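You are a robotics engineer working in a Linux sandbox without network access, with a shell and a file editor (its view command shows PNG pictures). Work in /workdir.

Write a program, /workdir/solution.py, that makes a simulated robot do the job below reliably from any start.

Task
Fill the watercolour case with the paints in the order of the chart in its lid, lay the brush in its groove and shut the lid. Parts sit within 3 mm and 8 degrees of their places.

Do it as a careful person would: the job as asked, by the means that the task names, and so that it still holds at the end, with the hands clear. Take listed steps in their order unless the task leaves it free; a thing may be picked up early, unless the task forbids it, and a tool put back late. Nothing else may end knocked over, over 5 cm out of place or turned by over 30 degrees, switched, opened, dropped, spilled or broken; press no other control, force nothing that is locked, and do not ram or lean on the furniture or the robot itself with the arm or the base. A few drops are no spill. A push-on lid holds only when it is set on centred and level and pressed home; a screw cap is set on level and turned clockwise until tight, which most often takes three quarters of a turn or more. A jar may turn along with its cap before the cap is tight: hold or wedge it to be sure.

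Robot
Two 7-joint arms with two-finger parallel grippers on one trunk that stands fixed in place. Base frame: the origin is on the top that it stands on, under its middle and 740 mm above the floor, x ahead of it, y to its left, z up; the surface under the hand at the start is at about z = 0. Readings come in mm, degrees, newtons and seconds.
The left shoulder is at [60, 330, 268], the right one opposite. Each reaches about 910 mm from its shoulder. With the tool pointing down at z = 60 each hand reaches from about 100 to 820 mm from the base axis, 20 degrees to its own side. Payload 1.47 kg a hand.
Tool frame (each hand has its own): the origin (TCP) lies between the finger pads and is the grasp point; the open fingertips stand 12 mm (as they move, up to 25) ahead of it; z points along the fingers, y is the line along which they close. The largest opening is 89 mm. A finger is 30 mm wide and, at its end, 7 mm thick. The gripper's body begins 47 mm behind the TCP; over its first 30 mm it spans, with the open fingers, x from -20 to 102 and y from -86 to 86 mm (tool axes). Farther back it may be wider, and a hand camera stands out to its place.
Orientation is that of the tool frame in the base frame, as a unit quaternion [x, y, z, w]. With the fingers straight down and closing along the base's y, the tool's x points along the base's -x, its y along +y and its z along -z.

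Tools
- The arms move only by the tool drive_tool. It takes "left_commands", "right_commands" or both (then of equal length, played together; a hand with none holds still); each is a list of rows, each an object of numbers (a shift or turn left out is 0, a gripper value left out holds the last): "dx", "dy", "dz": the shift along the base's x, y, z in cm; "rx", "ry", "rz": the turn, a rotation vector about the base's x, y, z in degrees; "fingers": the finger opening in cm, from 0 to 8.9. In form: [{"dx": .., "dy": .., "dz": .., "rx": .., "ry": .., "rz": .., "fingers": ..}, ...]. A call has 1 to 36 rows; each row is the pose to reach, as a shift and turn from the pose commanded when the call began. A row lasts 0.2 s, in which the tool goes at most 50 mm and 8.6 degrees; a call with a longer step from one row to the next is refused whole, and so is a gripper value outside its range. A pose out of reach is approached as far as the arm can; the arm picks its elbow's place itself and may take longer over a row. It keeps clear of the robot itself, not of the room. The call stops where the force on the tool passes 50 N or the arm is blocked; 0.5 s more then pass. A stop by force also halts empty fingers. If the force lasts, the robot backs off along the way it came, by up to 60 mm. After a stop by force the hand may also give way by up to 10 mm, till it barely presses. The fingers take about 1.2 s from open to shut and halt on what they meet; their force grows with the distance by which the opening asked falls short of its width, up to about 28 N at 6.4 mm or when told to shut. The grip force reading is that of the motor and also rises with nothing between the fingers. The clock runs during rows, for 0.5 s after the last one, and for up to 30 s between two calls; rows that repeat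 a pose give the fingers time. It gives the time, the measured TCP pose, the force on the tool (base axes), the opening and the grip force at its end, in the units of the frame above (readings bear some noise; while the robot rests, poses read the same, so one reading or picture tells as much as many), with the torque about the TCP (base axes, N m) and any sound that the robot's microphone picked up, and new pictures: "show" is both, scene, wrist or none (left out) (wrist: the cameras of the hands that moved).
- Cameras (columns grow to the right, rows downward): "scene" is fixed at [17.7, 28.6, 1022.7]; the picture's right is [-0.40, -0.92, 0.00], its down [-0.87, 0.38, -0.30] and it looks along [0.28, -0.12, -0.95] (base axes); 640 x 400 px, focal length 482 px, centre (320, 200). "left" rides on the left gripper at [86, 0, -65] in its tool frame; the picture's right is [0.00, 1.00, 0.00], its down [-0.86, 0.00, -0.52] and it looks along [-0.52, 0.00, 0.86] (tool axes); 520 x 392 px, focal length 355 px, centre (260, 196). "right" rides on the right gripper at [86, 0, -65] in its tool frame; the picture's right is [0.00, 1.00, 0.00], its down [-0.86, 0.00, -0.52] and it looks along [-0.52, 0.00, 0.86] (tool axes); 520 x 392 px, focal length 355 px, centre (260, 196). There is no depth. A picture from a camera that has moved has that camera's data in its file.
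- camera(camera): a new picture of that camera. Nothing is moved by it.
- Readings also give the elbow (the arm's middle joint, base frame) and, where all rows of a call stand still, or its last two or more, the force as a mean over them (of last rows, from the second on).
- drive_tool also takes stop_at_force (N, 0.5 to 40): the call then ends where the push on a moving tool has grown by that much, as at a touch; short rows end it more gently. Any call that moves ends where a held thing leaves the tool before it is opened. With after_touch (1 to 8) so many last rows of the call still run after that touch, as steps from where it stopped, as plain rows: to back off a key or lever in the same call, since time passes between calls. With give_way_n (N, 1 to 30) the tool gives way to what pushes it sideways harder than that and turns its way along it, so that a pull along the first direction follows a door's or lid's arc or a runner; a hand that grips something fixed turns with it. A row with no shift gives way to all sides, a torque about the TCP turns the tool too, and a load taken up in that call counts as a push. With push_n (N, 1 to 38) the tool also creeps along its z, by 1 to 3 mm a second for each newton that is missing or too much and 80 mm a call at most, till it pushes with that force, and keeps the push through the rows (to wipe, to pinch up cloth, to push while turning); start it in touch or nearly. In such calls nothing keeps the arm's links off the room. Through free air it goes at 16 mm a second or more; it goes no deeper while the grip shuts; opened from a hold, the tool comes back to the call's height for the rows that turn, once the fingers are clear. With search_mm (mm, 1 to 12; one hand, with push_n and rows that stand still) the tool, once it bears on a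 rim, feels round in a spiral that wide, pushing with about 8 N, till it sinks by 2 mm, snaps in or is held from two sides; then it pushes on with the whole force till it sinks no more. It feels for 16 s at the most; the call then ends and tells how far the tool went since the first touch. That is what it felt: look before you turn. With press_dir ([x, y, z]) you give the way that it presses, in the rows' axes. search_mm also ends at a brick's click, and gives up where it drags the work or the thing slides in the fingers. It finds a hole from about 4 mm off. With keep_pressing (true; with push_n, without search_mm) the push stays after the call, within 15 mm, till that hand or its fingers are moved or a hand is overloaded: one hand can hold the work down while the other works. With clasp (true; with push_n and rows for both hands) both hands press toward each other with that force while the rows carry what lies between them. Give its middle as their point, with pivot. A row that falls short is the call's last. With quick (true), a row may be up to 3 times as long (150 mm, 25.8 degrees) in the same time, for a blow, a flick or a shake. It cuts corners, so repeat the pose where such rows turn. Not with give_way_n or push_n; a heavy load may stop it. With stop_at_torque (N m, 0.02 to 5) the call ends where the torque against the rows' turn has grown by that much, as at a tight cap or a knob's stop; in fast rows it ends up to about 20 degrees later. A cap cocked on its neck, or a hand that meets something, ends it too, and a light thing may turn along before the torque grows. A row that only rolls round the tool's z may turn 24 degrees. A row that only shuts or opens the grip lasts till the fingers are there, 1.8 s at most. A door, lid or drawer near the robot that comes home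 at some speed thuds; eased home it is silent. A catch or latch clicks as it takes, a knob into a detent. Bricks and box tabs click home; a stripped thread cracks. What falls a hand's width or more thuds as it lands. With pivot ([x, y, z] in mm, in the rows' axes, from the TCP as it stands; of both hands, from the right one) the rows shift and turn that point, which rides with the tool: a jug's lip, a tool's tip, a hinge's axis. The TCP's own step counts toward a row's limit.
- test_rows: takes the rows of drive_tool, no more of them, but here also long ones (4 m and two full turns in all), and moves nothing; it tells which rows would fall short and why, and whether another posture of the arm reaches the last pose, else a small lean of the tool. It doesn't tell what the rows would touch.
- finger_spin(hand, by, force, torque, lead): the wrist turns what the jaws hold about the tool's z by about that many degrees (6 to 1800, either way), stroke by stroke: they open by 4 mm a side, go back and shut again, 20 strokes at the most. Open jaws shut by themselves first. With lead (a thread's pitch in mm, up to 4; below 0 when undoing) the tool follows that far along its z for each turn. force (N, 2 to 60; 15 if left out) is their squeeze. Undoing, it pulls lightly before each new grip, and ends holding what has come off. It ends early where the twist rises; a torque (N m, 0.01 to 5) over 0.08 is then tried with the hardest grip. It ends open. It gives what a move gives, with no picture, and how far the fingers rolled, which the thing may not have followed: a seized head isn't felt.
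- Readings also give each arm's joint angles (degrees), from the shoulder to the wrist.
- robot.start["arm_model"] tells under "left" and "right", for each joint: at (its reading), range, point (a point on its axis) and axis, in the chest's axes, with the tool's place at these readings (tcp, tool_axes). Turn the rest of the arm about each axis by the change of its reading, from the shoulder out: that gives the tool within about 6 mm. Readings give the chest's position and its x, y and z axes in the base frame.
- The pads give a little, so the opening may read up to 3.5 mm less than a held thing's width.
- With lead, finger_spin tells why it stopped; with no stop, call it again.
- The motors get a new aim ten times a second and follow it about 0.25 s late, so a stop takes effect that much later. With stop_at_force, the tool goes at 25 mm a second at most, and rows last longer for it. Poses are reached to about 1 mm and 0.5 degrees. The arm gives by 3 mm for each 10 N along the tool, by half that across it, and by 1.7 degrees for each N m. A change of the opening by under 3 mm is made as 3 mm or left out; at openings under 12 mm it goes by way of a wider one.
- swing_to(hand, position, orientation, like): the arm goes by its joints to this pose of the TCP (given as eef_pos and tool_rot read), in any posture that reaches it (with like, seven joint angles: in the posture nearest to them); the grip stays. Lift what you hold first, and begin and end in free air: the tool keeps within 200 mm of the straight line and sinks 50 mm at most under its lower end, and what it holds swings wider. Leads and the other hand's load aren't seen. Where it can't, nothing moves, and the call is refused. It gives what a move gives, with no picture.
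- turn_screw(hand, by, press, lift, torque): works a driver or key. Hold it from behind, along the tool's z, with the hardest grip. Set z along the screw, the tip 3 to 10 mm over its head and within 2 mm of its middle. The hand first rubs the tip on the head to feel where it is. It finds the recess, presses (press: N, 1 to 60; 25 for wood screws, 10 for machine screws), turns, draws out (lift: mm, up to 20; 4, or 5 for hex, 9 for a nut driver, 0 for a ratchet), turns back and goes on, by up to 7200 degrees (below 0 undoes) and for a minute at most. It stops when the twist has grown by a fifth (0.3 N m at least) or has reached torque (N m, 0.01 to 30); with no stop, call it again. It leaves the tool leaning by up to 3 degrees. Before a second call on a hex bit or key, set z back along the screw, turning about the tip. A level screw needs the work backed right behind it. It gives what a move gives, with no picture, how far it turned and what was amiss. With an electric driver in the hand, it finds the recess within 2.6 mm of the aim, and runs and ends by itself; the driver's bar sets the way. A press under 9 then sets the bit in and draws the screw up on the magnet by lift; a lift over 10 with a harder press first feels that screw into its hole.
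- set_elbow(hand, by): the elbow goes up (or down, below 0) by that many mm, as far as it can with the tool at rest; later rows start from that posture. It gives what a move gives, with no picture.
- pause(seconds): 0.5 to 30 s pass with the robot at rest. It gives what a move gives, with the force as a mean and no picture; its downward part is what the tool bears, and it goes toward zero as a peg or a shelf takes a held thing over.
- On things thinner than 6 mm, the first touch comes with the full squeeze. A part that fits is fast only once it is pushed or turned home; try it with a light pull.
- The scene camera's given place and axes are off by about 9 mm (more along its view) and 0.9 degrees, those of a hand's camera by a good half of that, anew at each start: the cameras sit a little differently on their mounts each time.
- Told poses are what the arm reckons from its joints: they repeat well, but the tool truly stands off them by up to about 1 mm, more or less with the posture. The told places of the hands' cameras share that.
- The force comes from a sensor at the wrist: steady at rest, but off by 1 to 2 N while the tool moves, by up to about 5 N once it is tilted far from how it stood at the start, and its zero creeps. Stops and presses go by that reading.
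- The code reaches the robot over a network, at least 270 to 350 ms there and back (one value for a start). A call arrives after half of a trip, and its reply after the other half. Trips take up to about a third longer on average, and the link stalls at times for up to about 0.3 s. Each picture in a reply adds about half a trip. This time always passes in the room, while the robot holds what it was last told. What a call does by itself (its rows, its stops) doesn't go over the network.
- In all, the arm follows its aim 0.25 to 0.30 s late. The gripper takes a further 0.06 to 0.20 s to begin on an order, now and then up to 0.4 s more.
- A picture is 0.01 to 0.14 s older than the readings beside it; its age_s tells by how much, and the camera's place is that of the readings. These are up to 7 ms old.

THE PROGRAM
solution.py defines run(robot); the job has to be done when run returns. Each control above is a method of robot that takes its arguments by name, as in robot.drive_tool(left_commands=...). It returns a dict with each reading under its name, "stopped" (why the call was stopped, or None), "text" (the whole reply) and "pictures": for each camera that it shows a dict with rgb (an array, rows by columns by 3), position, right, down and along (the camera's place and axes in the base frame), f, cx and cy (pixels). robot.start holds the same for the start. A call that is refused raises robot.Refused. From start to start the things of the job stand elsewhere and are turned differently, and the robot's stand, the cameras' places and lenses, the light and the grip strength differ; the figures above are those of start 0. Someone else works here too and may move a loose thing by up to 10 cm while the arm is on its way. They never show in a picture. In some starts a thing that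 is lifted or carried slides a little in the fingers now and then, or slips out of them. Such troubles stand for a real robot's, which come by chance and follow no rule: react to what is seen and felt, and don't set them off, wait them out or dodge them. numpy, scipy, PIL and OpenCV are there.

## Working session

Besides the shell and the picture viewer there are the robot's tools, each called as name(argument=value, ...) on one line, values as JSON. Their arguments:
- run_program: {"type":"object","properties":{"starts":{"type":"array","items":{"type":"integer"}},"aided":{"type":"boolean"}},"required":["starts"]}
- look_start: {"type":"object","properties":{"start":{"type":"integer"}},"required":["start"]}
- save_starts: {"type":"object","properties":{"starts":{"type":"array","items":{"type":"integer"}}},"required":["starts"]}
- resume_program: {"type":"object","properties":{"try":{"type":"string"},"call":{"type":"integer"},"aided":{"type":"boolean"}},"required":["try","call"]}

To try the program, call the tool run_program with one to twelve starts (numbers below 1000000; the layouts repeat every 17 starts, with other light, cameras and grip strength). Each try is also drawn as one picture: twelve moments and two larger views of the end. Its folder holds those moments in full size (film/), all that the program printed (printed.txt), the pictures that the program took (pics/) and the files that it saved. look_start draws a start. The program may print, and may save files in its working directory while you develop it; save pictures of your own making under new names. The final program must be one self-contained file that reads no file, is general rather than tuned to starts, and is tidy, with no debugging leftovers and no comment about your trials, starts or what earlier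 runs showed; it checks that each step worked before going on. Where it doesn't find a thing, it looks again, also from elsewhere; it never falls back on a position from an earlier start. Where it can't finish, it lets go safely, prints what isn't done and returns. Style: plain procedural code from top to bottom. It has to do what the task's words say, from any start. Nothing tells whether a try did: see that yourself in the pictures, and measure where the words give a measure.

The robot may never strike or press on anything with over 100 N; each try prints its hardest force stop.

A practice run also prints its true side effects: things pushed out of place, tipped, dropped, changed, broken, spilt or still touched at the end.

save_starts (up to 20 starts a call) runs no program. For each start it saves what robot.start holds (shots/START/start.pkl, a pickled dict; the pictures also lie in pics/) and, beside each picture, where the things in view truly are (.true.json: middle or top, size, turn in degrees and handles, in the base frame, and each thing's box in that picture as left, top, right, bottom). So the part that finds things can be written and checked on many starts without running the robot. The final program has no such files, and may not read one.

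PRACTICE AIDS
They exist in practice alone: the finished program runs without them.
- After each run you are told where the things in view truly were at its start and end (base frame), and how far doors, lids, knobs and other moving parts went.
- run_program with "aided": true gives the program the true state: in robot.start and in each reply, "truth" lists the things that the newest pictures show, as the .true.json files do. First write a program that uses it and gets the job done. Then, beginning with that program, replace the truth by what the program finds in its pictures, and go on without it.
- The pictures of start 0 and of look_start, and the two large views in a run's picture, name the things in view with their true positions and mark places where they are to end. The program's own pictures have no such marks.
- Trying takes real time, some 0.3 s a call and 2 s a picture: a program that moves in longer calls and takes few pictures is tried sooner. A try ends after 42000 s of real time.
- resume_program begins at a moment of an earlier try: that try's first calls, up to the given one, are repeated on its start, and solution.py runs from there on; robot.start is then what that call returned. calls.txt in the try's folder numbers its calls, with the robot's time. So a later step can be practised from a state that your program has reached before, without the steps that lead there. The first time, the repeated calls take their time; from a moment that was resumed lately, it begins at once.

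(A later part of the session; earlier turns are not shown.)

```bash
cd /workdir; cat runs/005_start1/log.txt | head -250; ls runs/005_start1
```

```text
   0.0    ! call 1 camera ['taken']
   0.0    pic 0 call 1 ['scene'] [('case', [305.0, -115.0, 17.0], -83.0, 0), ('orange', [326.0, -314.0, 17.0], -102.0, 0), ('red', [391.0, 153.0, 17.0], -75.0, 0), ('purple', [391.0, -405.0, 17.0], -93.0, 0), ('blue', [385.0, 213.0, 17.0], -84.0, 0), ('brown', [396.0, -285.0, 17.0], -76.0, 0), ('brush', [256.0, -344.0, 23.0], -91.0, 15), ('lid', [385.0, -106.0, 68.0], 112.0, None), ('pink', [386.0, 94.0, 17.0], -92.0, 0), ('teal', [400.0, -343.0, 17.0], -83.0, 0)]
   0.0 scene case 0.71 [ 312. -128.   25.]
   0.0    pic 1 call 2 ['left'] [('green', [291.0, 112.0, 17.0], -101.0, 0)]
   3.3 hand case 0.90 [ 304. -116.   25.]
   3.3    pic 2 call 3 ['left'] 
   6.4    pic 3 call 4 ['left'] 
   8.5    pic 4 call 5 ['left'] [('yellow', [295.0, 187.0, 17.0], -83.0, 0)]
  12.7    pic 5 call 6 ['left'] 
  14.7 calibrated left [ 304.45 -114.94   25.  ] -83.23 [ 89.95   1.31 -64.74] [1.   0.98 0.98 0.95]
  19.5    pic 6 call 8 ['right'] 
  23.2    pic 7 call 9 ['right'] 
  25.2    pic 8 call 10 ['right'] 
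  29.4    pic 9 call 11 ['right'] 
  31.5 calibrated right [ 305.02 -115.     25.  ] -83.36 [ 89.4   -0.36 -70.49] [1.   0.99 0.98 0.99]
  31.5 chart [[1.04 0.94 0.78 0.42 0.14 0.16 0.72]
 [0.85 0.44 0.13 0.21 0.32 0.51 0.44]
 [0.15 0.03 0.12 0.61 0.76 0.23 0.22]]
  35.8    pic 10 call 13 ['left'] 
  39.6 survey [(array([392., 153.,  14.]), array([0.91, 0.26, 0.24], dtype=float32)), (array([295., 187.,  14.]), array([1.06, 0.89, 0.31], dtype=float32)), (array([386., 213.,  15.]), array([0.3 , 0.39, 0.73], dtype=float32)), (array([387.,  93.,  16.]), array([1.11, 0.75, 0.94], dtype=float32)), (array([292., 111.,  16.]), array([0.55, 0.78, 0.64], dtype=float32))] 
 [[4.9 1.1 7.3 5.1 4.5]
 [2.4 3.6 6.7 5.1 5. ]
 [1.  5.1 6.2 5.5 5. ]
 [6.9 7.9 2.9 4.8 4. ]
 [7.8 8.6 1.1 6.8 4. ]
 [7.2 6.8 5.  7.6 2.4]
 [3.  3.  6.  4.5 4.3]] None
  44.2    pic 11 call 15 ['right'] 
  48.1 survey [(array([392., 153.,  14.]), array([0.91, 0.26, 0.24], dtype=float32)), (array([295., 187.,  14.]), array([1.06, 0.89, 0.31], dtype=float32)), (array([386., 213.,  15.]), array([0.3 , 0.39, 0.73], dtype=float32)), (array([387.,  93.,  16.]), array([1.11, 0.75, 0.94], dtype=float32)), (array([292., 111.,  16.]), array([0.55, 0.78, 0.64], dtype=float32)), (array([ 327., -314.,   16.]), array([1.03, 0.57, 0.35], dtype=float32)), (array([ 402., -343.,   14.]), array([0.21, 0.68, 0.7 ], dtype=float32)), (array([ 397., -285.,   14.]), array([0.47, 0.31, 0.21], dtype=float32)), (array([ 392., -405.,   15.]), array([0.4 , 0.22, 0.44], dtype=float32))] 
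 [[4.9 1.1 7.3 5.1 4.5 2.8 7.7 3.7 6.4]
 [2.4 3.6 6.7 5.1 5.  1.4 7.7 2.8 4.9]
 [1.  5.1 6.2 5.5 5.  2.5 7.3 2.6 4.1]
 [6.9 7.9 2.9 4.8 4.  6.4 5.6 4.6 1.6]
 [7.8 8.6 1.1 6.8 4.  7.2 4.1 5.7 3.6]
 [7.2 6.8 5.  7.6 2.4 6.4 4.6 4.1 4.5]
 [3.  3.  6.  4.5 4.3 1.5 7.  1.7 4.2]] (array([ 255.43, -345.05,   22.32]), array([[-0.01,  1.  , -0.  ],
       [-1.  , -0.01, -0.01],
       [-0.01,  0.  ,  1.  ]]))
  52.7    pic 12 call 17 ['left'] 
  55.0 seen 0 [295.26 186.29  16.44] [-0.02 -0.    1.  ] [0.91 0.76 0.24] [1.  3.3 4.7 7.2 7.8 6.2 2.5] 50.03
  55.0    pic 13 call 18 ['left'] 
  56.9 pick fit [295.2  186.35  16.29] 97.28 1.00 0.51
  59.9    pic 14 call 21 ['left'] 
  61.9    pic 15 call 22 ['left'] [('yellow', [307.0, -37.0, 44.0], -83.0, 0)]
  65.3 case fit [-0.01 -0.09 -0.29] 0.98 204
  65.3 grip [ 0.02  0.13 23.73] [ 0.04 -0.99 -0.11] 1.00 76
  68.4 INSERT 0 (0.6, 0, 3) before [-0.25 -0.43  7.96] after [-0.17  0.17  4.56] [0.4 0.4 0.4]
  72.2 INSERT 0 (1.0, 0, 3) before [0.03 0.2  8.16] after [0.45 0.35 5.06] [0.1 0.1 0.3]
  76.3 INSERT 0 (1.5, 0, 3) before [-0.15  0.36  7.76] after [0.19 0.62 5.16] [0.2 0.2 0.6]
  80.6 INSERT 0 (1.0, 0, 8) before [-0.53 -0.24  8.06] after [-0.41 -0.16  3.96] [0.2 0.1 0.2]
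  85.0 INSERT 0 (1.5, 0, 8) before [ 0.3  -0.1   7.66] after [0.94 0.13 4.97] [-0.1  0.1  0.8]
  89.3 INSERT 0 (2, 0, 8) before [-0.97  0.2   7.86] after [ 0.4  -0.17  5.17] [0.4 0.1 1. ]
  93.9 INSERT 0 (0, 0, 6) before [-0.75 -0.4   7.46] after [-0.58  0.08 -0.54] [-1.1  1.3  4.9]
  96.1    pic 16 call 44 ['left'] [('yellow', [307.0, -36.0, 27.0], -83.0, 0)]
  97.6 case fit [ 0.01 -0.35 -0.42] 0.99 202
  97.6 placed [-0.74  0.28  0.21] [-0.07  4.62 -0.01] 1.00 76
 100.9    pic 17 call 46 ['right'] 
 103.3 seen 1 [ 326.51 -314.5    17.64] [-0.01  0.    1.  ] [0.88 0.38 0.1 ] [3.4 0.7 2.5 7.6 8.3 7.3 2.4] 55.60
 103.3 seen 1 [ 396.67 -285.02   15.43] [0. 0. 1.] [0.45 0.3  0.17] [3.8 2.8 2.8 4.9 6.  4.3 1.7] 29.06
 103.3    pic 18 call 47 ['right'] 
 105.3 pick fit [ 326.69 -314.1    15.97] 78.01 1.00 0.70
 108.3    pic 19 call 50 ['right'] [('orange', [327.0, -314.0, 17.0], -102.0, 0)]
 110.5    pic 20 call 51 ['right'] [('orange', [309.0, -62.0, 43.0], -83.0, 0)]
 114.2 case fit [ 0.14 -0.04 -0.12] 0.99 205
 114.2 grip [ 0.02 -0.15 23.63] [ 0.04 -0.39 -0.11] 1.00 76
 117.9 INSERT 1 (-0.6, 0, 3) before [-0.42 -0.18  7.69] after [-0.02 -0.34 -0.71] [-0.1 -0.6  0.9]
 122.1 INSERT 1 (-1.0, 0, 3) before [0.43 0.27 7.49] after [0.09 0.71 4.29] [-0.1 -0.1  0.8]
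 126.0 INSERT 1 (-1.5, 0, 3) before [-0.21  0.    8.19] after [0.   0.88 4.99] [ 0.  -0.2  0.6]
 130.9 INSERT 1 (-1.0, 0, 8) before [ 0.91 -0.79  7.89] after [ 0.58 -0.36 -0.91] [0.1 0.  0.6]
 134.9 INSERT 1 (-1.5, 0, 8) before [-0.08 -0.62  7.69] after [-0.36  0.32  4.99] [0.1 0.1 0. ]
 138.8 INSERT 1 (-2, 0, 8) before [0.11 0.13 8.29] after [-0.18 -0.65  4.89] [-0.2 -0.4  0.9]
 143.5 INSERT 1 (0, 0, 6) before [0.05 0.4  8.29] after [-0.47  0.15 -1.01] [0.2 0.2 0.3]
 144.7    pic 21 call 73 ['right'] [('yellow', [307.0, -36.0, 27.0], -82.0, 0), ('orange', [310.0, -62.0, 27.0], -83.0, 0), ('lid', [385.0, -105.0, 68.0], 112.0, None)]
 146.2 case fit [ 0.12  0.12 -0.41] 0.95 198
 146.2 placed [-0.32  0.15  0.58] [-0.44  4.59  0.23] 1.00 76
 150.5    pic 22 call 75 ['left'] 
 152.5 seen 2 [390.82 152.67  16.14] [-0.01  0.    1.  ] [0.8  0.3  0.32] [4.3 2.2 1.2 5.7 6.6 6.1 2.3] 52.80
 152.5    pic 23 call 76 ['left'] 
 154.4 pick fit [390.92 152.35  17.29] 105.81 1.00 0.66
 157.4    pic 24 call 79 ['left'] [('red', [391.0, 153.0, 17.0], -74.0, 0)]
 159.6    pic 25 call 80 ['left'] [('red', [313.0, -87.0, 43.0], -83.0, 0)]
 164.2 case fit [-0.54  0.07 -0.15] 1.00 210
 164.2 grip [-0.65  0.1  24.54] [ 0.08 -0.84 -0.2 ] 1.00 76
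 167.2 INSERT 2 (0, 0.6, 3) before [-0.1  -0.13  8.3 ] after [0.15 0.14 4.3 ] [-0.1  0.2  0. ]
 171.4 INSERT 2 (0, 1, 3) before [-0.18 -0.41  8.3 ] after [ 0.01 -0.54  3.6 ] [-0.1  0.   0. ]
 175.4 INSERT 2 (0, 1.5, 3) before [-0.03  0.38  8.3 ] after [0.41 0.62 5.2 ] [ 0.5 -0.2  0.5]
 180.0 INSERT 2 (0, 1, 8) before [-0.94 -0.02  8.2 ] after [-0.09 -0.64 -1.  ] [-1.3  2.1  4.8]
 184.3 INSERT 2 (0, 1.5, 8) before [ 0.21 -0.16  8.5 ] after [ 0.36 -0.68  4.5 ] [-0.2  0.2  0.6]
 188.7 INSERT 2 (0, 2, 8) before [-0.11  0.89  7.8 ] after [0.46 0.52 5.  ] [ 0.5 -0.1  0.5]
 193.3 INSERT 2 (0, 0, 6) before [-1.12 -0.51  7.7 ] after [-0.36 -0.21 -1.1 ] [-0.7  1.3  4.2]
 195.4    pic 26 call 102 ['left'] [('red', [312.0, -88.0, 27.0], -83.0, 0), ('lid', [386.0, -106.0, 68.0], 112.0, None)]
 196.9 case fit [ 0.08  0.   -0.42] 0.97 204
 196.9 placed [-0.79 -0.18  0.25] [ 0.33  5.04 -0.15] 1.00 76
 200.6    pic 27 call 104 ['right'] 
 202.8 seen 3 [ 391.5  -405.14   15.57] [-0.01 -0.    1.  ] [0.36 0.16 0.41] [7.3 5.5 4.5 1.6 3.9 5.  4.7] 27.15
 202.8    pic 28 call 105 ['right'] 
 204.7 pick fit [ 391.47 -405.53   17.07] 86.66 0.98 0.31
 207.7    pic 29 call 108 ['right'] [('purple', [391.0, -405.0, 17.0], -94.0, 0)]
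 209.7    pic 30 call 109 ['right'] [('purple', [315.0, -112.0, 43.0], -83.0, 0)]
 214.2 case fit [ 0.21  0.12 -0.3 ] 0.98 209
 214.2 grip [-1.49 -0.14 25.52] [ 0.01 -0.97 -0.04] 0.91 69
 217.9 INSERT 3 (0, -0.6, 3) before [0.41 0.4  7.66] after [-0.31  0.18 -0.44] [ 1.1  1.4 -0.9]
 222.8 INSERT 3 (0, -1, 3) before [0.63 0.07 8.16] after [-0.08  0.75 -1.44] [0.4 0.7 0.8]
 226.6 INSERT 3 (0, -1.5, 3) before [-0.09 -0.45  8.06] after [ 0.17 -0.79  4.66] [0.4 0.2 0.5]
 231.2 INSERT 3 (0, -1, 8) before [-0.   -0.16  8.16] after [-0.12  0.45 -1.34] [0.2 0.2 0.2]
 236.1 INSERT 3 (0, -1.5, 8) before [0.6  0.27 7.46] after [-0.05  0.64 -1.44] [0.7 0.7 1. ]
 241.0 INSERT 3 (0, -2, 8) before [-0.05 -0.46  7.96] after [ 0.01  0.83 -1.34] [0.8 0.5 0.7]
 245.7 INSERT 3 (0, 0, 6) before [-0.02 -1.35  7.66] after [ 0.13 -0.98 -1.44] [0.  0.3 0.6]
 247.2    pic 31 call 131 ['right'] [('case', [303.0, -116.0, 17.0], -83.0, 0), ('yellow', [306.0, -37.0, 27.0], -82.0, 0), ('orange', [309.0, -63.0, 27.0], -83.0, 0), ('red', [311.0, -88.0, 27.0], -83.0, 0), ('purple', [315.0, -115.0, 27.0], -83.0, 0), ('lid', [384.0, -106.0, 68.0], 112.0, None)]
 248.7 case fit [-1.3  -0.76 -0.23] 0.98 208
 248.7 placed [-0.27  0.5   0.13] [-0.99  4.63  0.74] 0.74 56
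 252.5    pic 32 call 133 ['left'] 
 254.8 seen 4 [384.49 213.36  13.46] [-0.03 -0.    1.  ] [0.24 0.36 0.73] [7.9 7.2 6.7 3.3 0.9 5.5 6.5] 41.25
 254.8    pic 33 call 134 ['left'] 
 256.7 pick fit [384.63 212.46  17.02] 96.53 0.95 0.52
 259.6    pic 34 call 137 ['left'] [('blue', [384.0, 213.0, 17.0], -84.0, 0)]
 261.7    pic 35 call 138 ['left'] [('blue', [318.0, -139.0, 43.0], -83.0, 0)]
 267.1 case fit [-0.74  0.08 -0.17] 0.96 185
 267.1 grip [-1.42  0.13 25.17] [ 0.05 -1.56 -0.12] 1.00 76
 270.6 INSERT 4 (0, 0, 6) before [-0.31 -0.4   8.47] after [-0.34  0.11  3.17] [ 0.3  0.  -0.2]
 271.9    pic 36 call 142 ['left'] [('blue', [317.0, -141.0, 27.0], -84.0, 0)]
 273.3 case fit [ 0.01 -0.04 -0.44] 0.94 179
 273.3 placed [-0.84 -0.05 -0.2 ] [-0.49  5.73  0.4 ] 0.70 53
 273.3    pic 37 call 143 ['left'] 
 277.0 seen 5 [291.39 111.52  15.37] [-0.02 -0.    1.  ] [0.29 0.55 0.36] [5.3 5.6 5.3 4.5 4.6 1.1 4.7] 26.03
 277.0    pic 38 call 144 ['left'] 
 278.9 pick fit [291.28 111.07  17.04] 79.33 1.00 0.34
 281.8    pic 39 call 147 ['left'] 
 284.0    pic 40 call 148 ['left'] [('green', [320.0, -166.0, 43.0], -84.0, 0)]
 287.9 case fit [-0.19  0.22 -0.33] 0.98 121
 287.9 grip [-0.82  0.11 24.54] [ 0.05 -0.95 -0.09] 1.00 76
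 291.6 INSERT 5 (0, 0, 6) before [ 0.53 -0.08  8.57] after [ 0.24  0.06 -0.93] [-0.5  1.4  4.3]
 293.3    pic 41 call 152 ['left'] [('green', [320.0, -167.0, 27.0], -83.0, 0)]
 294.8 case fit [ 0.06 -0.02 -0.79] 0.95 111
 294.8 placed [-0.42 -0.05  0.54] [ 0.18  7.95 -0.26] 0.75 57
 298.8    pic 42 call 154 ['right'] 
 301.5 seen 6 [ 396.43 -286.31   17.96] [-0.  0.  1.] [0.45 0.26 0.12] [4.  2.7 2.7 5.5 6.7 4.9 1.8] 31.68
 301.5    pic 43 call 155 ['right'] 
 303.4 pick fit [ 396.43 -286.12   17.06] 103.59 0.79 0.20
 306.4    pic 44 call 158 ['right'] [('brown', [397.0, -285.0, 17.0], -76.0, 0)]
 308.4    pic 45 call 159 ['right'] [('brown', [323.0, -191.0, 43.0], -83.0, 1)]
 311.8 case fit [ 0.37  0.01 -0.19] 0.79 46
 311.8 grip [-0.05 -0.13 23.94] [-0.   -1.08  0.01] 0.92 70
 315.7 INSERT 6 (0, 0, 6) before [0.26 0.06 7.85] after [ 0.4   0.35 -0.25] [0.2 0.1 0.5]
 317.2    pic 46 call 163 ['right'] [('green', [320.0, -166.0, 27.0], -83.0, 0), ('brown', [323.0, -191.0, 27.0], -83.0, 0)]
 318.6 case fit [ 0.07 -0.02 -0.4 ] 0.85 46
 318.6 placed [ 0.31  0.18 -0.05] [0.19 0.15 0.12] 0.43 33
 318.6    pic 47 call 164 ['right'] 
 321.7    pic 48 call 165 ['right'] 
 324.1 brush fit [ 255.97 -344.87   22.6 ] -90.81 0.39 0.84 191
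 329.5    pic 49 call 169 ['right'] [('brush', [272.0, -119.0, 46.0], -83.0, 15)]
 332.8 case fit [ 0.38  0.04 -0.46] 1.00 41
 332.8 brush grip [13.93 -0.   21.72] [0.   0.31 0.  ] [13.91 -0.47 22.34] [-0.   -0.45  0.37] 0.61 70
 336.4 brush in [0.38 0.08 2.63]
 340.2    pic 50 call 175 ['right'] [('brush', [272.0, -119.0, 25.0], -84.0, 6)]
 344.8 case fit [-0.13 -0.12 -0.27] 1.00 122
 344.8    pic 51 call 176 ['right'] 
 349.3 test_rows right hand would fall short: row 8, 12, 13 (row 8: the arm would meet the robot's body; short by 6.0 mm and 3.0 degrees; another posture of the arm reaches the last pose)
 349.3 reach False
 352.6 lid on True
 352.6    pic 52 call 179 ['right'] [('lid', [378.0, -107.0, 72.0], 104.0, None)]
 354.7 arc True [ 0.2  0.6 -0.5]
 354.7    pic 53 call 180 ['right'] [('lid', [362.0, -109.0, 77.0], 85.4, None)]
 356.9 arc True [1.  0.5 0. ]
 356.9    pic 54 call 181 ['right'] [('lid', [340.0, -111.0, 76.0], 61.4, None)]
 360.0 arc True [ 1.8 -0.4  0.5]
 360.0    pic 55 call 182 ['right'] [('lid', [323.0, -113.0, 67.0], 39.7, None)]
 363.4 arc True [ 1.2 -0.4  0.2]
 363.4    ! call 183 drive_tool ["right hand out of reach, approached as far as the arm can: row 3 (row 3: the arm would meet the robot's body; short by 4.0 mm and 0.0 degrees)"]
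 363.4    pic 56 call 183 ['right'] [('lid', [318.0, -114.0, 63.0], 32.5, None)]
 365.1 arc False [ 1.4 -0.3  0.2]
 365.1    ! call 184 drive_tool ["right hand out of reach, approached as far as the arm can: row 1 (row 1: the arm would meet the robot's body; short by 23.0 mm and 0.0 degrees)"]
 365.1    pic 57 call 184 ['right'] [('lid', [316.0, -114.0, 62.0], 30.4, None)]
 366.9 arc False [ 1.5 -0.4  0.1]
 366.9    ! call 185 drive_tool ["right hand out of reach, approached as far as the arm can: row 3 (row 3: the arm would meet the robot's body; short by 4.0 mm and 0.0 degrees)"]
 366.9    pic 58 call 185 ['right'] 
 368.5    ! call 186 drive_tool ["right hand out of reach, approached as far as the arm can: row 1 (row 1: the arm would meet the robot's body; short by 20.0 mm and 0.0 degrees)"]
 368.5    pic 59 call 186 ['right'] 
 369.7    ! call 187 drive_tool ['heard: thud']
 374.6 lid top [-0.1   0.27 -4.7 ]
 374.6    pic 60 call 189 ['right'] [('lid', [303.0, -116.0, 37.0], -0.0, None)]
calls.txt
film
film.png
log.pkl
log.txt
pics
printed.txt
solution.py
```

```bash
cd /workdir; cat vision.py
```

```text
"""Fill the watercolour case in the order of its chart, lay the brush in its groove and shut the lid.

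Lengths are in mm and angles in degrees. A pose is (origin, rotation matrix) in the base frame.
Case frame: origin in the middle of the tray's face, x along the row of wells, y toward the hinge.
Paint frame: origin in its middle, x across, y along, z out of the cake.
Brush frame: origin in its middle, x toward the tip.
"""
import cv2
import numpy as np
from scipy.ndimage import gaussian_filter1d, map_coordinates
from scipy.optimize import least_squares, linear_sum_assignment
from scipy.spatial.transform import Rotation

X, Y, Z = np.eye(3)
HANDS = ("left", "right")
OTHER, SIDE = dict(zip(HANDS, HANDS[::-1])), dict(zip(HANDS, (1, -1)))
POINT_DOWN = np.diag([1.0, -1.0, -1.0])  # from a thing's frame to the tool that holds it from above

MOUNT = np.array([86.0, 0.0, -65.0]), np.array([[0, -0.8555, -0.5178], [1, 0, 0], [0, -0.5178, 0.8555]])

BOARD_TOP = 9.0
TRAY_TOP = 25.0
TRAY = np.array([210.4, 98.3])
WELL = np.array([21.4, 33.4])
WELL_DEPTH = 5.0
WELLS = np.array([[26.0 * (k - 3), 11.0, 0.0] for k in range(7)])
GROOVE = np.array([154.5, 13.6])
GROOVE_AT = np.array([0.0, -31.0, 0.0])
HINGE = np.array([0.0, 51.0, 0.0])
LID_LENGTH, LID_THICKNESS, LID_OPEN = 100.0, 24.0, 112.0
PAINT = np.array([20.0, 32.0, 15.0])
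CAKE = np.array([17.6, 29.6])
LABEL = np.array([27.95, 9.0])
RIM_Z, CAKE_Z = 6.4, 7.2
BRUSH_LENGTH, BRUSH_RADIUS = 150.0, 5.9
FERRULE_X, HAIR_X, HAIR_RADIUS = 30.0, 54.3, 3.8
TEAL, GOLD, BRISTLE = np.array([0.1, 0.45, 0.45]), np.array([0.8, 0.6, 0.2]), np.array([0.35, 0.18, 0.08])

PAINT_GRIP, BRUSH_GRIP = 24.0, 21.5  # how far the TCP stands above the middle of what it holds
BRUSH_HOLD_X = -14.0
MATCH = 3.0  # the largest colour_gap at which a paint can be a swatch's

STATE = {}


# ---------------------------------------------------------------- geometry

def turn(vector):
    return Rotation.from_rotvec(vector, degrees=True).as_matrix()


def turn_of(matrix):
    return Rotation.from_matrix(matrix).as_rotvec(degrees=True)


def unit(v):
    return v / np.maximum(np.linalg.norm(v, axis=-1, keepdims=True), 1e-9)


def heading(axis):
    return np.degrees(np.arctan2(axis[1], axis[0]))


def to_base(pose, points):
    return np.asarray(points, float) @ pose[1].T + pose[0]


def to_local(pose, points):
    return (np.asarray(points, float) - pose[0]) @ pose[1]


def nudge(pose, step, axes=np.eye(3)):
    """The pose shifted by step[:3] and turned about its origin by step[3:], both in the given axes."""
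    return pose[0] + axes @ step[:3], turn(axes @ step[3:6]) @ pose[1]


def tip_reach(opening):
    """How far the fingertips stand ahead of the TCP."""
    return np.interp(opening, [0, 20, 32, 44, 60, 75, 89], [25, 25.3, 24.9, 23.8, 21.2, 17.2, 12])


# ---------------------------------------------------------------- pictures

def tool_pose(reply, hand):
    return np.array(reply[hand + "_eef_pos"], float), Rotation.from_quat(reply[hand + "_tool_rot"]).as_matrix()


def lens_axes(picture):
    return Rotation.from_matrix(np.array([picture[k] for k in ("right", "down", "along")]).T).as_matrix()


def view_of(reply, camera):
    picture = reply["pictures"][camera]
    view = {"camera": camera, "rgb": np.asarray(picture["rgb"], np.float32)[..., :3], "f": picture["f"],
            "centre": np.array([picture["cx"], picture["cy"]]) - 0.5}
    view["grey"] = view["rgb"].mean(2)
    if camera in HANDS:
        axes = lens_axes(picture) @ MOUNT[1].T
        view["tool"] = np.array(reply[camera + "_eef_pos"], float), axes
        view["opening"] = reply[camera + "_width"]
    else:
        view["eye"] = np.array(picture["position"], float), lens_axes(picture)
    return view


def eye_of(view, mount=None):
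    if "eye" in view:
        return view["eye"]
    mount = mount or STATE[view["camera"]]["mount"]
    return to_base(view["tool"], mount[0]), view["tool"][1] @ mount[1]


def project(view, points, mount=None):
    q = to_local(eye_of(view, mount), points)
    return view["f"] * q[..., :2] / np.maximum(q[..., 2:], 1e-3) + view["centre"]


def on_level(view, pixels, z):
    """The points at height z that the pixels show."""
    origin, axes = eye_of(view)
    flat = (np.asarray(pixels, float) - view["centre"]) / view["f"]
    rays = flat @ axes[:, :2].T + axes[:, 2]
    return origin + rays * (z - origin[2]) / np.minimum(rays[..., 2:], -1e-3)


def sample(image, pixels):
    if image.ndim == 3:
        return np.stack([sample(image[..., c], pixels) for c in range(3)], -1)
    return map_coordinates(image, [pixels[..., 1], pixels[..., 0]], order=1, mode="nearest")


def behind_box(view, points, pose, low, high):
    """Which points a box hides from the camera."""
    start = to_local(pose, eye_of(view)[0])
    way = to_local(pose, points) - start
    way = np.where(np.abs(way) < 1e-9, 1e-9, way)
    a, b = (np.asarray(low) - start) / way, (np.asarray(high) - start) / way
    enter, leave = np.minimum(a, b).max(-1), np.maximum(a, b).min(-1)
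    return (enter < leave) & (enter < 1) & (leave > 0)


def in_sight(view, points, boxes=(), margin=2.0):
    """Which points lie in the picture, hidden neither by the fingers nor by the boxes."""
    pixels = project(view, points)
    seen = (pixels > 3).all(-1) & (pixels < np.array(view["rgb"].shape[1::-1]) - 4).all(-1)
    boxes = list(boxes)
    if "tool" in view:
        inner, tip = view["opening"] / 2 - margin, tip_reach(view["opening"]) + margin
        for side in (1, -1):
            for thick, end in ((9, tip), (16, tip - 9), (45, tip - 45)):
                near, far = sorted((side * inner, side * (inner + thick + 2 * margin)))
                boxes.append((view["tool"], (-16 - margin, near, -60), (16 + margin, far, end)))
    for box in boxes:
        seen &= ~behind_box(view, points, *box)
    return seen


# ---------------------------------------------------------------- fitting outlines to edges

def outline(centre, a, b, size, spacing=2.5, corner=1.5):
    """Points on a rectangle spanned by a and b, with their tangents and outward normals."""
    rows = []
    for across, along, width, length in ((a, b, size[0], size[1]), (b, a, size[1], size[0])):
        steps = np.linspace(corner - length / 2, length / 2 - corner, max(3, int(length / spacing)))
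        rows += [(centre + s * across * width / 2 + t * along, along, s * across) for s in (1, -1) for t in steps]
    return np.array(rows)


def find_edges(view, image, pose, marks, reach):
    """Along each mark's normal, the place within reach (pixels) where the image rises most."""
    points = to_base(pose, marks[:, 0])
    pixels = project(view, points)
    tangent = unit(project(view, points + 0.1 * marks[:, 1] @ pose[1].T) - pixels)
    normal = tangent[:, ::-1] * [1, -1]
    outward = project(view, points + 0.1 * marks[:, 2] @ pose[1].T) - pixels
    normal *= np.sign((normal * outward).sum(1))[:, None]
    steps = np.arange(-reach - 2, reach + 2.01, 0.5)
    line = pixels[:, None] + steps[:, None] * normal[:, None]
    profile = np.mean([sample(image, line + t * tangent[:, None]) for t in (-2, -1, 0, 1, 2)], axis=0)
    slope = 2 * gaussian_filter1d(profile, 1.4, axis=1, order=1, mode="nearest")
    k = (slope * np.exp(-0.3 * (steps / reach) ** 2))[:, 4:-4].argmax(1) + 4
    before, peak, after = (slope[np.arange(len(k)), k + d] for d in (-1, 0, 1))
    offset = steps[k] + np.clip(0.25 * (before - after) / np.minimum(before - 2 * peak + after, -1e-6), -0.5, 0.5)
    found = (peak > 0.8 + 0.025 * sample(view["grey"], pixels)) & (peak >= 0.95 * np.maximum(before, after))
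    return {"view": view, "points": marks[found, 0], "pixels": (pixels + offset[:, None] * normal)[found],
            "normals": normal[found], "sought": len(marks)}


def misfit(edges, pose, mount=None):
    return ((project(edges["view"], to_base(pose, edges["points"]), mount) - edges["pixels"]) * edges["normals"]).sum(1)


def robust_solve(residuals, spread, softness, start=None):
    """Minimise the residuals, heeding outliers little; spread is how far each unknown may be expected from zero."""
    spread = np.asarray(spread, float)
    x = np.zeros(len(spread)) if start is None else start.copy()
    for _ in range(6):
        r = residuals(x)
        jacobian = np.stack([(residuals(x + 1e-3 * e) - r) / 1e-3 for e in np.eye(len(x))], 1)
        weighted = jacobian.T / (1 + (r / softness) ** 2) / (2 * softness) ** 2
        step = np.linalg.solve(weighted @ jacobian + np.diag(spread ** -2.0), -weighted @ r - x / spread ** 2)
        x += step
        if np.abs(step).max() < 0.01:
            break
    return x


def fit_pose(views, edges_of, guess, spread, reaches, axes=np.eye(3), halo=0.3):
    """Fit a thing's pose to its edges in the views; also gives the share and the number of marks that fit.

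    spread is how far off the guess may be, along and about the axes; halo is how far (pixels) blur may swell it.
    """
    pose, solved = guess, np.zeros(7)
    for reach in reaches:
        found = [e for view in views for e in edges_of(view, pose, reach)]
        if sum(len(e["points"]) for e in found) < 8:
            return guess, 0.0, 0

        def residuals(x):
            return np.concatenate([misfit(e, nudge(guess, x, axes)) + x[6] for e in found])

        solved = robust_solve(residuals, np.r_[spread, halo], max(0.3, reach / 5), solved)
        pose = nudge(guess, solved, axes)
    good = int((np.abs(residuals(solved)) < 0.9).sum())
    return pose, good / sum(e["sought"] for e in found), good


def plan_of(view, z, cell):
    """A grid over the table at height z, the picture laid out on it, and which cells the camera sees."""
    plan = np.stack(np.broadcast_arrays(np.arange(20, 640, cell)[None], np.arange(-700, 700, cell)[:, None], z), -1)
    image = cv2.remap(view["rgb"], project(view, plan).astype(np.float32), None, cv2.INTER_LINEAR)
    return plan, image, cv2.erode(in_sight(view, plan).astype(np.uint8), np.ones((5, 5)))


def cover(points, centre, size, cell):
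    """How much of the cell at each point a rectangle covers."""
    return np.clip((np.asarray(size) / 2 - np.abs(points - np.asarray(centre)[:2])).min(-1) / cell + 0.5, 0, 1)


def best_match(plan, feature, pattern_of, radius, headings):
    """The score and pose of the best match of a turned pattern in a plan."""
    cell = plan[0, 1, 0] - plan[0, 0, 0]
    half = int(radius / cell)
    span = np.arange(-half, half + 1) * cell
    patch = np.stack(np.broadcast_arrays(span[None], span[:, None], 0.0), -1)
    feature = np.pad(feature.astype(np.float32), half)
    best = -1.0, None
    for angle in headings:
        pattern, mask = (a.astype(np.float32) for a in pattern_of((patch @ turn(Z * angle))[..., :2], cell))
        energy = np.maximum(cv2.matchTemplate(feature ** 2, mask, cv2.TM_CCORR), 0) + 0.02 * mask.sum()
        score = cv2.matchTemplate(feature, pattern, cv2.TM_CCORR) / np.sqrt(energy * (pattern ** 2).sum())
        _, top, _, (col, row) = cv2.minMaxLoc(score)
        if top > best[0]:
            best = top, (plan[row, col].copy(), turn(Z * angle))
    return best


# ---------------------------------------------------------------- the case

CASE_MARKS = np.concatenate([outline(w, X, Y, WELL) for w in WELLS] + [outline(GROOVE_AT, X, Y, GROOVE, 4)]
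                            + [outline(np.zeros(3), X, Y, TRAY, 5, 3) * [[1], [1], [-1]]])


def case_edges(view, pose, reach):
    boxes = [(pose, WELLS[k] - [11.5, 17.5, 1], WELLS[k] + [11.5, 17.5, 11]) for k in STATE.get("filled", ())]
    if STATE.get("brush_laid"):
        boxes.append((pose, GROOVE_AT - [78, 7.5, 1], GROOVE_AT + [78, 7.5, 8]))
    if view.get("opening", 99) < 20:
        boxes.append((view["tool"], (-80, -8, 10), (95, 8, 32)))
    elif view.get("opening", 99) < 36:
        boxes.append((view["tool"], (-14, -17, 10), (14, 17, 36)))
    seen = in_sight(view, to_base(pose, CASE_MARKS[:, 0]), boxes)
    return [find_edges(view, view["grey"], pose, CASE_MARKS[seen], reach)]


def contrast(image):
    logs = np.log(image.astype(np.float32) + 8)
    return np.tanh(4 * (cv2.GaussianBlur(logs, (0, 0), 0.7) - cv2.GaussianBlur(logs, (0, 0), 3)))


def tray_pattern(points, cell):
    hollows = sum(cover(points, w, WELL, cell) for w in WELLS) + cover(points, GROOVE_AT, GROOVE, cell)
    mask = cover(points, (0, 0), TRAY + 10, cell)
    return contrast(40 + 160 * cover(points, (0, 0), TRAY, cell) - 90 * hollows) * mask, mask


def spot_case(view):
    """The score and rough pose of what looks most like the open case."""
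    plan, image, seen = plan_of(view, TRAY_TOP, 2.0)
    return best_match(plan, contrast(image.min(2)) * seen, tray_pattern, 124, np.arange(-180, 1, 3))


def calibrate(hand, views, pose):
    """Find the camera's true mount, and the case, from views of the case with the hand turned differently."""
    solved, guess = np.zeros(13), pose
    for reach in (8, 5, 3, 2):
        found = [e for view in views for e in case_edges(view, pose, reach)]

        def residuals(x):
            return np.concatenate([misfit(e, nudge(guess, x[6:]), nudge(MOUNT, x)) + x[12] for e in found])

        spread = [5, 5, 5, 1, 1, 1, 20, 20, 1e-3, 1e-3, 1e-3, 5, 0.3]
        solved = robust_solve(residuals, spread, max(0.3, reach / 4), solved)
        STATE[hand]["mount"], pose = nudge(MOUNT, solved), nudge(guess, solved[6:])
    return pose, (np.abs(residuals(solved)) < 0.9).sum() / max(1, sum(e["sought"] for e in found))


def note_white(view, case):
    """Take the camera's colour cast from the tray."""
    points = to_base(case, [(x, y, 0) for x in range(-98, 99, 7) for y in (-44, -15, 38)])
    colours = sample(view["rgb"], project(view, points[in_sight(view, points)]))
    usable = colours[colours.max(1) <= max(240, np.percentile(colours.max(1), 20))]
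    STATE[view["camera"]]["white"] = np.median(usable / usable.mean(1, keepdims=True), 0).astype(np.float32)


def balanced(view):
    return view["rgb"] / STATE[view["camera"]]["white"]


def lid_pose(case, angle):
    """The lid's frame: origin on the hinge, -y toward its free edge, z out of its top."""
    return to_base(case, HINGE), case[1] @ turn(-X * angle)


def lid_box(case, margin=0.0):
    return (lid_pose(case, LID_OPEN), np.array([-106, -LID_LENGTH - 1, 0]) - margin,
            np.array([106, 0, LID_THICKNESS]) + margin)


def read_chart(view, case):
    """The colour of the swatch above each well, relative to the paper beside it."""
    image, lid, colours = balanced(view), lid_pose(case, LID_OPEN), []
    for well in WELLS:
        points = [[(well[0] + x, -up, 15.5) for x in np.arange(-17, 17.1, 0.5)] for up in range(56, 73, 2)]
        rows = sample(image, project(view, to_base(lid, points)))
        paper = rows.min(2)
        white = (paper[:, :18].max(1) + paper[:, -18:].max(1)) / 2
        colours.append(np.median((rows[:, 24:-24] / white[:, None, None]).reshape(-1, 3), 0))
    return np.array(colours)


# ---------------------------------------------------------------- the paints

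# A paint's coloured faces: middle, the axes that span them, normal, size.
FACES = [(Z * CAKE_Z, X, Y, Z, CAKE)] + [(s * PAINT[0] / 2, Y, Z, s, LABEL) for s in (X, -X)]
# How a paint can rest: upright, on a side, on an end, upside down.
RESTS = [np.eye(3), turn(Y * 90), turn(X * 90), turn(Y * 180)]


def tint_of(colour):
    """Weights that give zero on white, grey and black and most on this colour."""
    return unit(colour - colour.mean()).astype(np.float32)


def faces_shown(view, pose):
    eye = to_local(pose, eye_of(view)[0])
    return [face for face in FACES if unit(eye - face[0]) @ face[3] > 0.3]


def paint_edges(colour, held=False):
    """An edge finder for a paint: the outlines of its cake and labels. In the hand, the sharp ones only."""
    def edges_of(view, pose, reach):
        eye, parts = to_local(pose, eye_of(view)[0]), [np.zeros((0, 3, 3))]
        for middle, a, b, normal, size in faces_shown(view, pose):
            marks = outline(middle, a, b, size, 1.3, 1.5)
            if size is CAKE:
                near = ((eye - marks[:, 0]) * marks[:, 2]).sum(1) > 0
                marks[near, 0, 2] = RIM_Z
                marks = marks[near] if held else marks
            parts.append(marks)
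        marks = np.concatenate(parts)
        seen = in_sight(view, to_base(pose, marks[:, 0]), margin=0.0)
        return [find_edges(view, balanced(view) @ (-2 * tint_of(colour)), pose, marks[seen], reach)]
    return edges_of


def face_colours(view, pose, face):
    """The colours seen well inside a face, and along the white border round it."""
    middle, a, b, normal, size = face
    steps = np.linspace(-0.36, 0.36, 7)
    inside = np.array([middle + s * size[0] * a + t * size[1] * b for s in steps for t in steps])
    border = outline(middle - normal * (0.6 if size is CAKE else 0), a, b, size + 1.8, 3, 2)[:, 0]
    image = balanced(view)
    return [sample(image, project(view, to_base(pose, points))) for points in (inside, border)]


def likeness(view, pose, colour):
    """How much more of the colour lies on each face in sight than on its border; the worst face counts most."""
    gaps = []
    for face in faces_shown(view, pose):
        inside, border = (c @ tint_of(colour) / (c.mean(1) + 10) for c in face_colours(view, pose, face))
        gaps.append(np.percentile(inside, 25) - np.mean(border))
    return (np.mean(gaps) + np.min(gaps)) / 2 if gaps else 0.0


def colour_of(view, pose):
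    """A paint's colour relative to the white of its pan, taken where it shines least."""
    eye = to_local(pose, eye_of(view)[0])
    face = max(FACES, key=lambda f: unit(eye - f[0]) @ f[3] * f[4].prod())
    inside, border = face_colours(view, pose, face)
    purity = np.ptp(inside, axis=1) / (inside.max(1) + 5)
    return np.median(inside[purity >= np.median(purity)], 0) / (np.percentile(border.max(1), 70) + 1)


def colour_gap(seen, swatch):
    """How unlike a swatch a paint looks, allowing for some shade and shine."""
    gain, shine = np.meshgrid(np.linspace(-0.7, 0.7, 29), np.linspace(0, 0.5, 21))
    model = ((np.exp(gain)[..., None] * swatch) ** 2.2 + shine[..., None] ** 2.2) ** (1 / 2.2)
    error = ((model - seen) ** 2).sum(-1) / (0.04 + 0.05 * seen.max()) ** 2
    return float(np.sqrt((error + (gain / 0.25) ** 2 + (shine / 0.25) ** 2).min()))


def colour_patches(view):
    """The compact coloured patches in a picture: middle, second moments and colour of each."""
    image = cv2.GaussianBlur(balanced(view), (0, 0), 0.6)
    purity = np.ptp(image, axis=2) / (image.max(2) + 12)
    patches = []
    for level in (0.65, 0.55, 0.46, 0.38, 0.31, 0.25, 0.19, 0.13):
        mask = cv2.morphologyEx((purity > level).astype(np.uint8), cv2.MORPH_OPEN, np.ones((2, 2)), anchor=(0, 0))
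        count, labels, stats, _ = cv2.connectedComponentsWithStats(mask, connectivity=4)
        for k in np.flatnonzero((stats[:, 4] > 50) & (stats[:, 4] < 12000)):
            left, top, width, height, area = stats[k]
            pixels = np.argwhere(labels[top:top + height, left:left + width] == k)[:, ::-1] + [left, top]
            middle, moments = pixels.mean(0), np.cov(pixels.T) + np.eye(2) / 12
            known = any(np.linalg.norm(middle - p[0]) < 1.5 and area < 1.2 * p[3] for p in patches)
            if k and not known and area > 0.88 * 12 * np.sqrt(np.linalg.det(moments)):
                patches.append((middle, moments, np.median(image[pixels[:, 1], pixels[:, 0]], 0), area))
    return patches


def poses_for_patch(view, patch, floor, rests):
    """The poses of a paint resting at that height in which one of its faces has the patch's shape."""
    poses, angles = [], np.arange(0, 360, 5.0)
    for rest in rests:
        height = floor + np.abs(rest[2]) @ PAINT / 2
        axes = turn(angles[:, None] * Z) @ rest
        for middle, a, b, normal, size in FACES:
            point = on_level(view, patch[0], height + (rest @ middle)[2])
            slope = (project(view, point + np.eye(3)) - patch[0]).T
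            sides = slope @ axes @ np.stack([a * size[0], b * size[1]], 1)
            ratios = np.linalg.eigvals(np.linalg.inv(patch[1]) @ sides @ sides.transpose(0, 2, 1) / 12).real
            error = np.linalg.norm(np.log(np.maximum(ratios, 1e-6)), axis=1)
            error[axes @ normal @ unit(eye_of(view)[0] - point) < 0.3] = 9
            best = (error < 0.55) & (error <= np.roll(error, 1)) & (error < np.roll(error, -1))
            for k in np.flatnonzero(best):
                if rest is not RESTS[0] or size is LABEL or angles[k] < 180:
                    poses.append((point - axes[k] @ middle, axes[k]))
    return poses


def spot_paints(view, case, swatch=None):
    """The upright paints in a picture; or, given a swatch, the paints of about its hue however they lie."""
    paints = []
    for patch in colour_patches(view):
        spot = on_level(view, patch[0], TRAY_TOP)
        if behind_box(view, spot, *lid_box(case, 2)) or not in_sight(view, spot):
            continue
        if swatch is not None and tint_of(patch[2]) @ tint_of(swatch) < 0.9:
            continue
        on_case = (np.abs(to_local(case, spot)[:2]) < TRAY / 2 + 5).all()
        poses = poses_for_patch(view, patch, TRAY_TOP if on_case else BOARD_TOP, RESTS[:1] if swatch is None else RESTS)
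        scores = np.array([likeness(view, pose, patch[2]) for pose in poses])
        for k in np.argsort(-scores)[:4]:
            if scores[k] < 0.04:
                break
            lean = 12 if on_case else 1.5
            pose, share, count = fit_pose([view], paint_edges(patch[2]), poses[k], [9, 9, 5, lean, lean, 12], (3, 2))
            score = likeness(view, pose, patch[2])
            if share > 0.7 and count > 35 and score > 0.08 and 0 < pose[0][2] < 60:
                paints.append({"pose": pose, "colour": colour_of(view, pose), "worth": score * count * share ** 2})
    kept = []
    for paint in sorted(paints, key=lambda p: -p["worth"]):
        if all(np.linalg.norm((paint["pose"][0] - other["pose"][0])[:2]) > 16 for other in kept):
            kept.append(paint)
    return kept


# ---------------------------------------------------------------- the brush

def brush_edges(view, pose, reach):
    """The brush's flanks, its butt, and the two ends of its ferrule."""
    eye, image = to_local(pose, eye_of(view)[0]), balanced(view)
    facing = unit(eye * [0, 1, 1])
    side = np.cross(facing, X)

    def flanks(xs, radii):
        return [(x * X + s * r * side, X, s * side) for x, r in zip(xs, radii) for s in (1, -1)]

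    def ring(x, radius):
        arcs = [(np.cos(a) * facing + np.sin(a) * side, np.cos(a) * side - np.sin(a) * facing)
                for a in np.linspace(-0.7, 0.7, 12)]
        return [(x * X + radius * out, along, X) for out, along in arcs]

    handle, ferrule = np.arange(-62, FERRULE_X - 2, 3), np.arange(FERRULE_X + 2, HAIR_X - 1, 1.5)
    taper = np.interp(ferrule, [FERRULE_X, HAIR_X], [BRUSH_RADIUS, HAIR_RADIUS])
    groups = [(flanks(handle, [BRUSH_RADIUS] * len(handle)), -3 * tint_of(TEAL)),
              (flanks(ferrule, taper), -2 * tint_of(GOLD)),
              (ring(FERRULE_X, BRUSH_RADIUS), 2 * tint_of(GOLD - TEAL)),
              (ring(HAIR_X, HAIR_RADIUS), unit(BRISTLE - GOLD).astype(np.float32))]
    found = []
    for marks, weights in groups:
        marks = np.array(marks)
        seen = in_sight(view, to_base(pose, marks[:, 0]), margin=-1.0)
        found.append(find_edges(view, image @ weights, pose, marks[seen], reach))
    return found


def brush_pattern(points, cell):
    mask = cover(points, (-5, 0), (150, 22), cell)
    pattern = cover(points, (-22, 0), (104, 10), cell) - cover(points, (46, 0), (32, 9), cell)
    return pattern * mask, mask


def spot_brush(view, case):
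    """The brush's pose as one picture shows it, or None."""
    plan, image, seen = plan_of(view, TRAY_TOP, 2.0)
    red, green, blue = np.moveaxis(image / STATE[view["camera"]]["white"], 2, 0)
    light = (red + green + blue) / 3 + 10
    teal = np.clip((np.minimum(green, blue) - red - 2) / light * 5, 0, 1)
    gold = np.clip((np.minimum(red, green) - blue) / light * 3 - 0.9, 0, 1)
    seen = seen * ~behind_box(view, plan, *lid_box(case, 2))
    score, pose = best_match(plan, (teal - gold) * seen, brush_pattern, 84, np.arange(0, 360, 4))
    if score < 0.4:
        return None
    pose, share, count = fit_pose([view], brush_edges, pose, [9, 9, 3, 1e-3, 1, 5], (8, 4, 2), pose[1], halo=1.0)
    return pose if share > 0.5 and count > 40 else None
```

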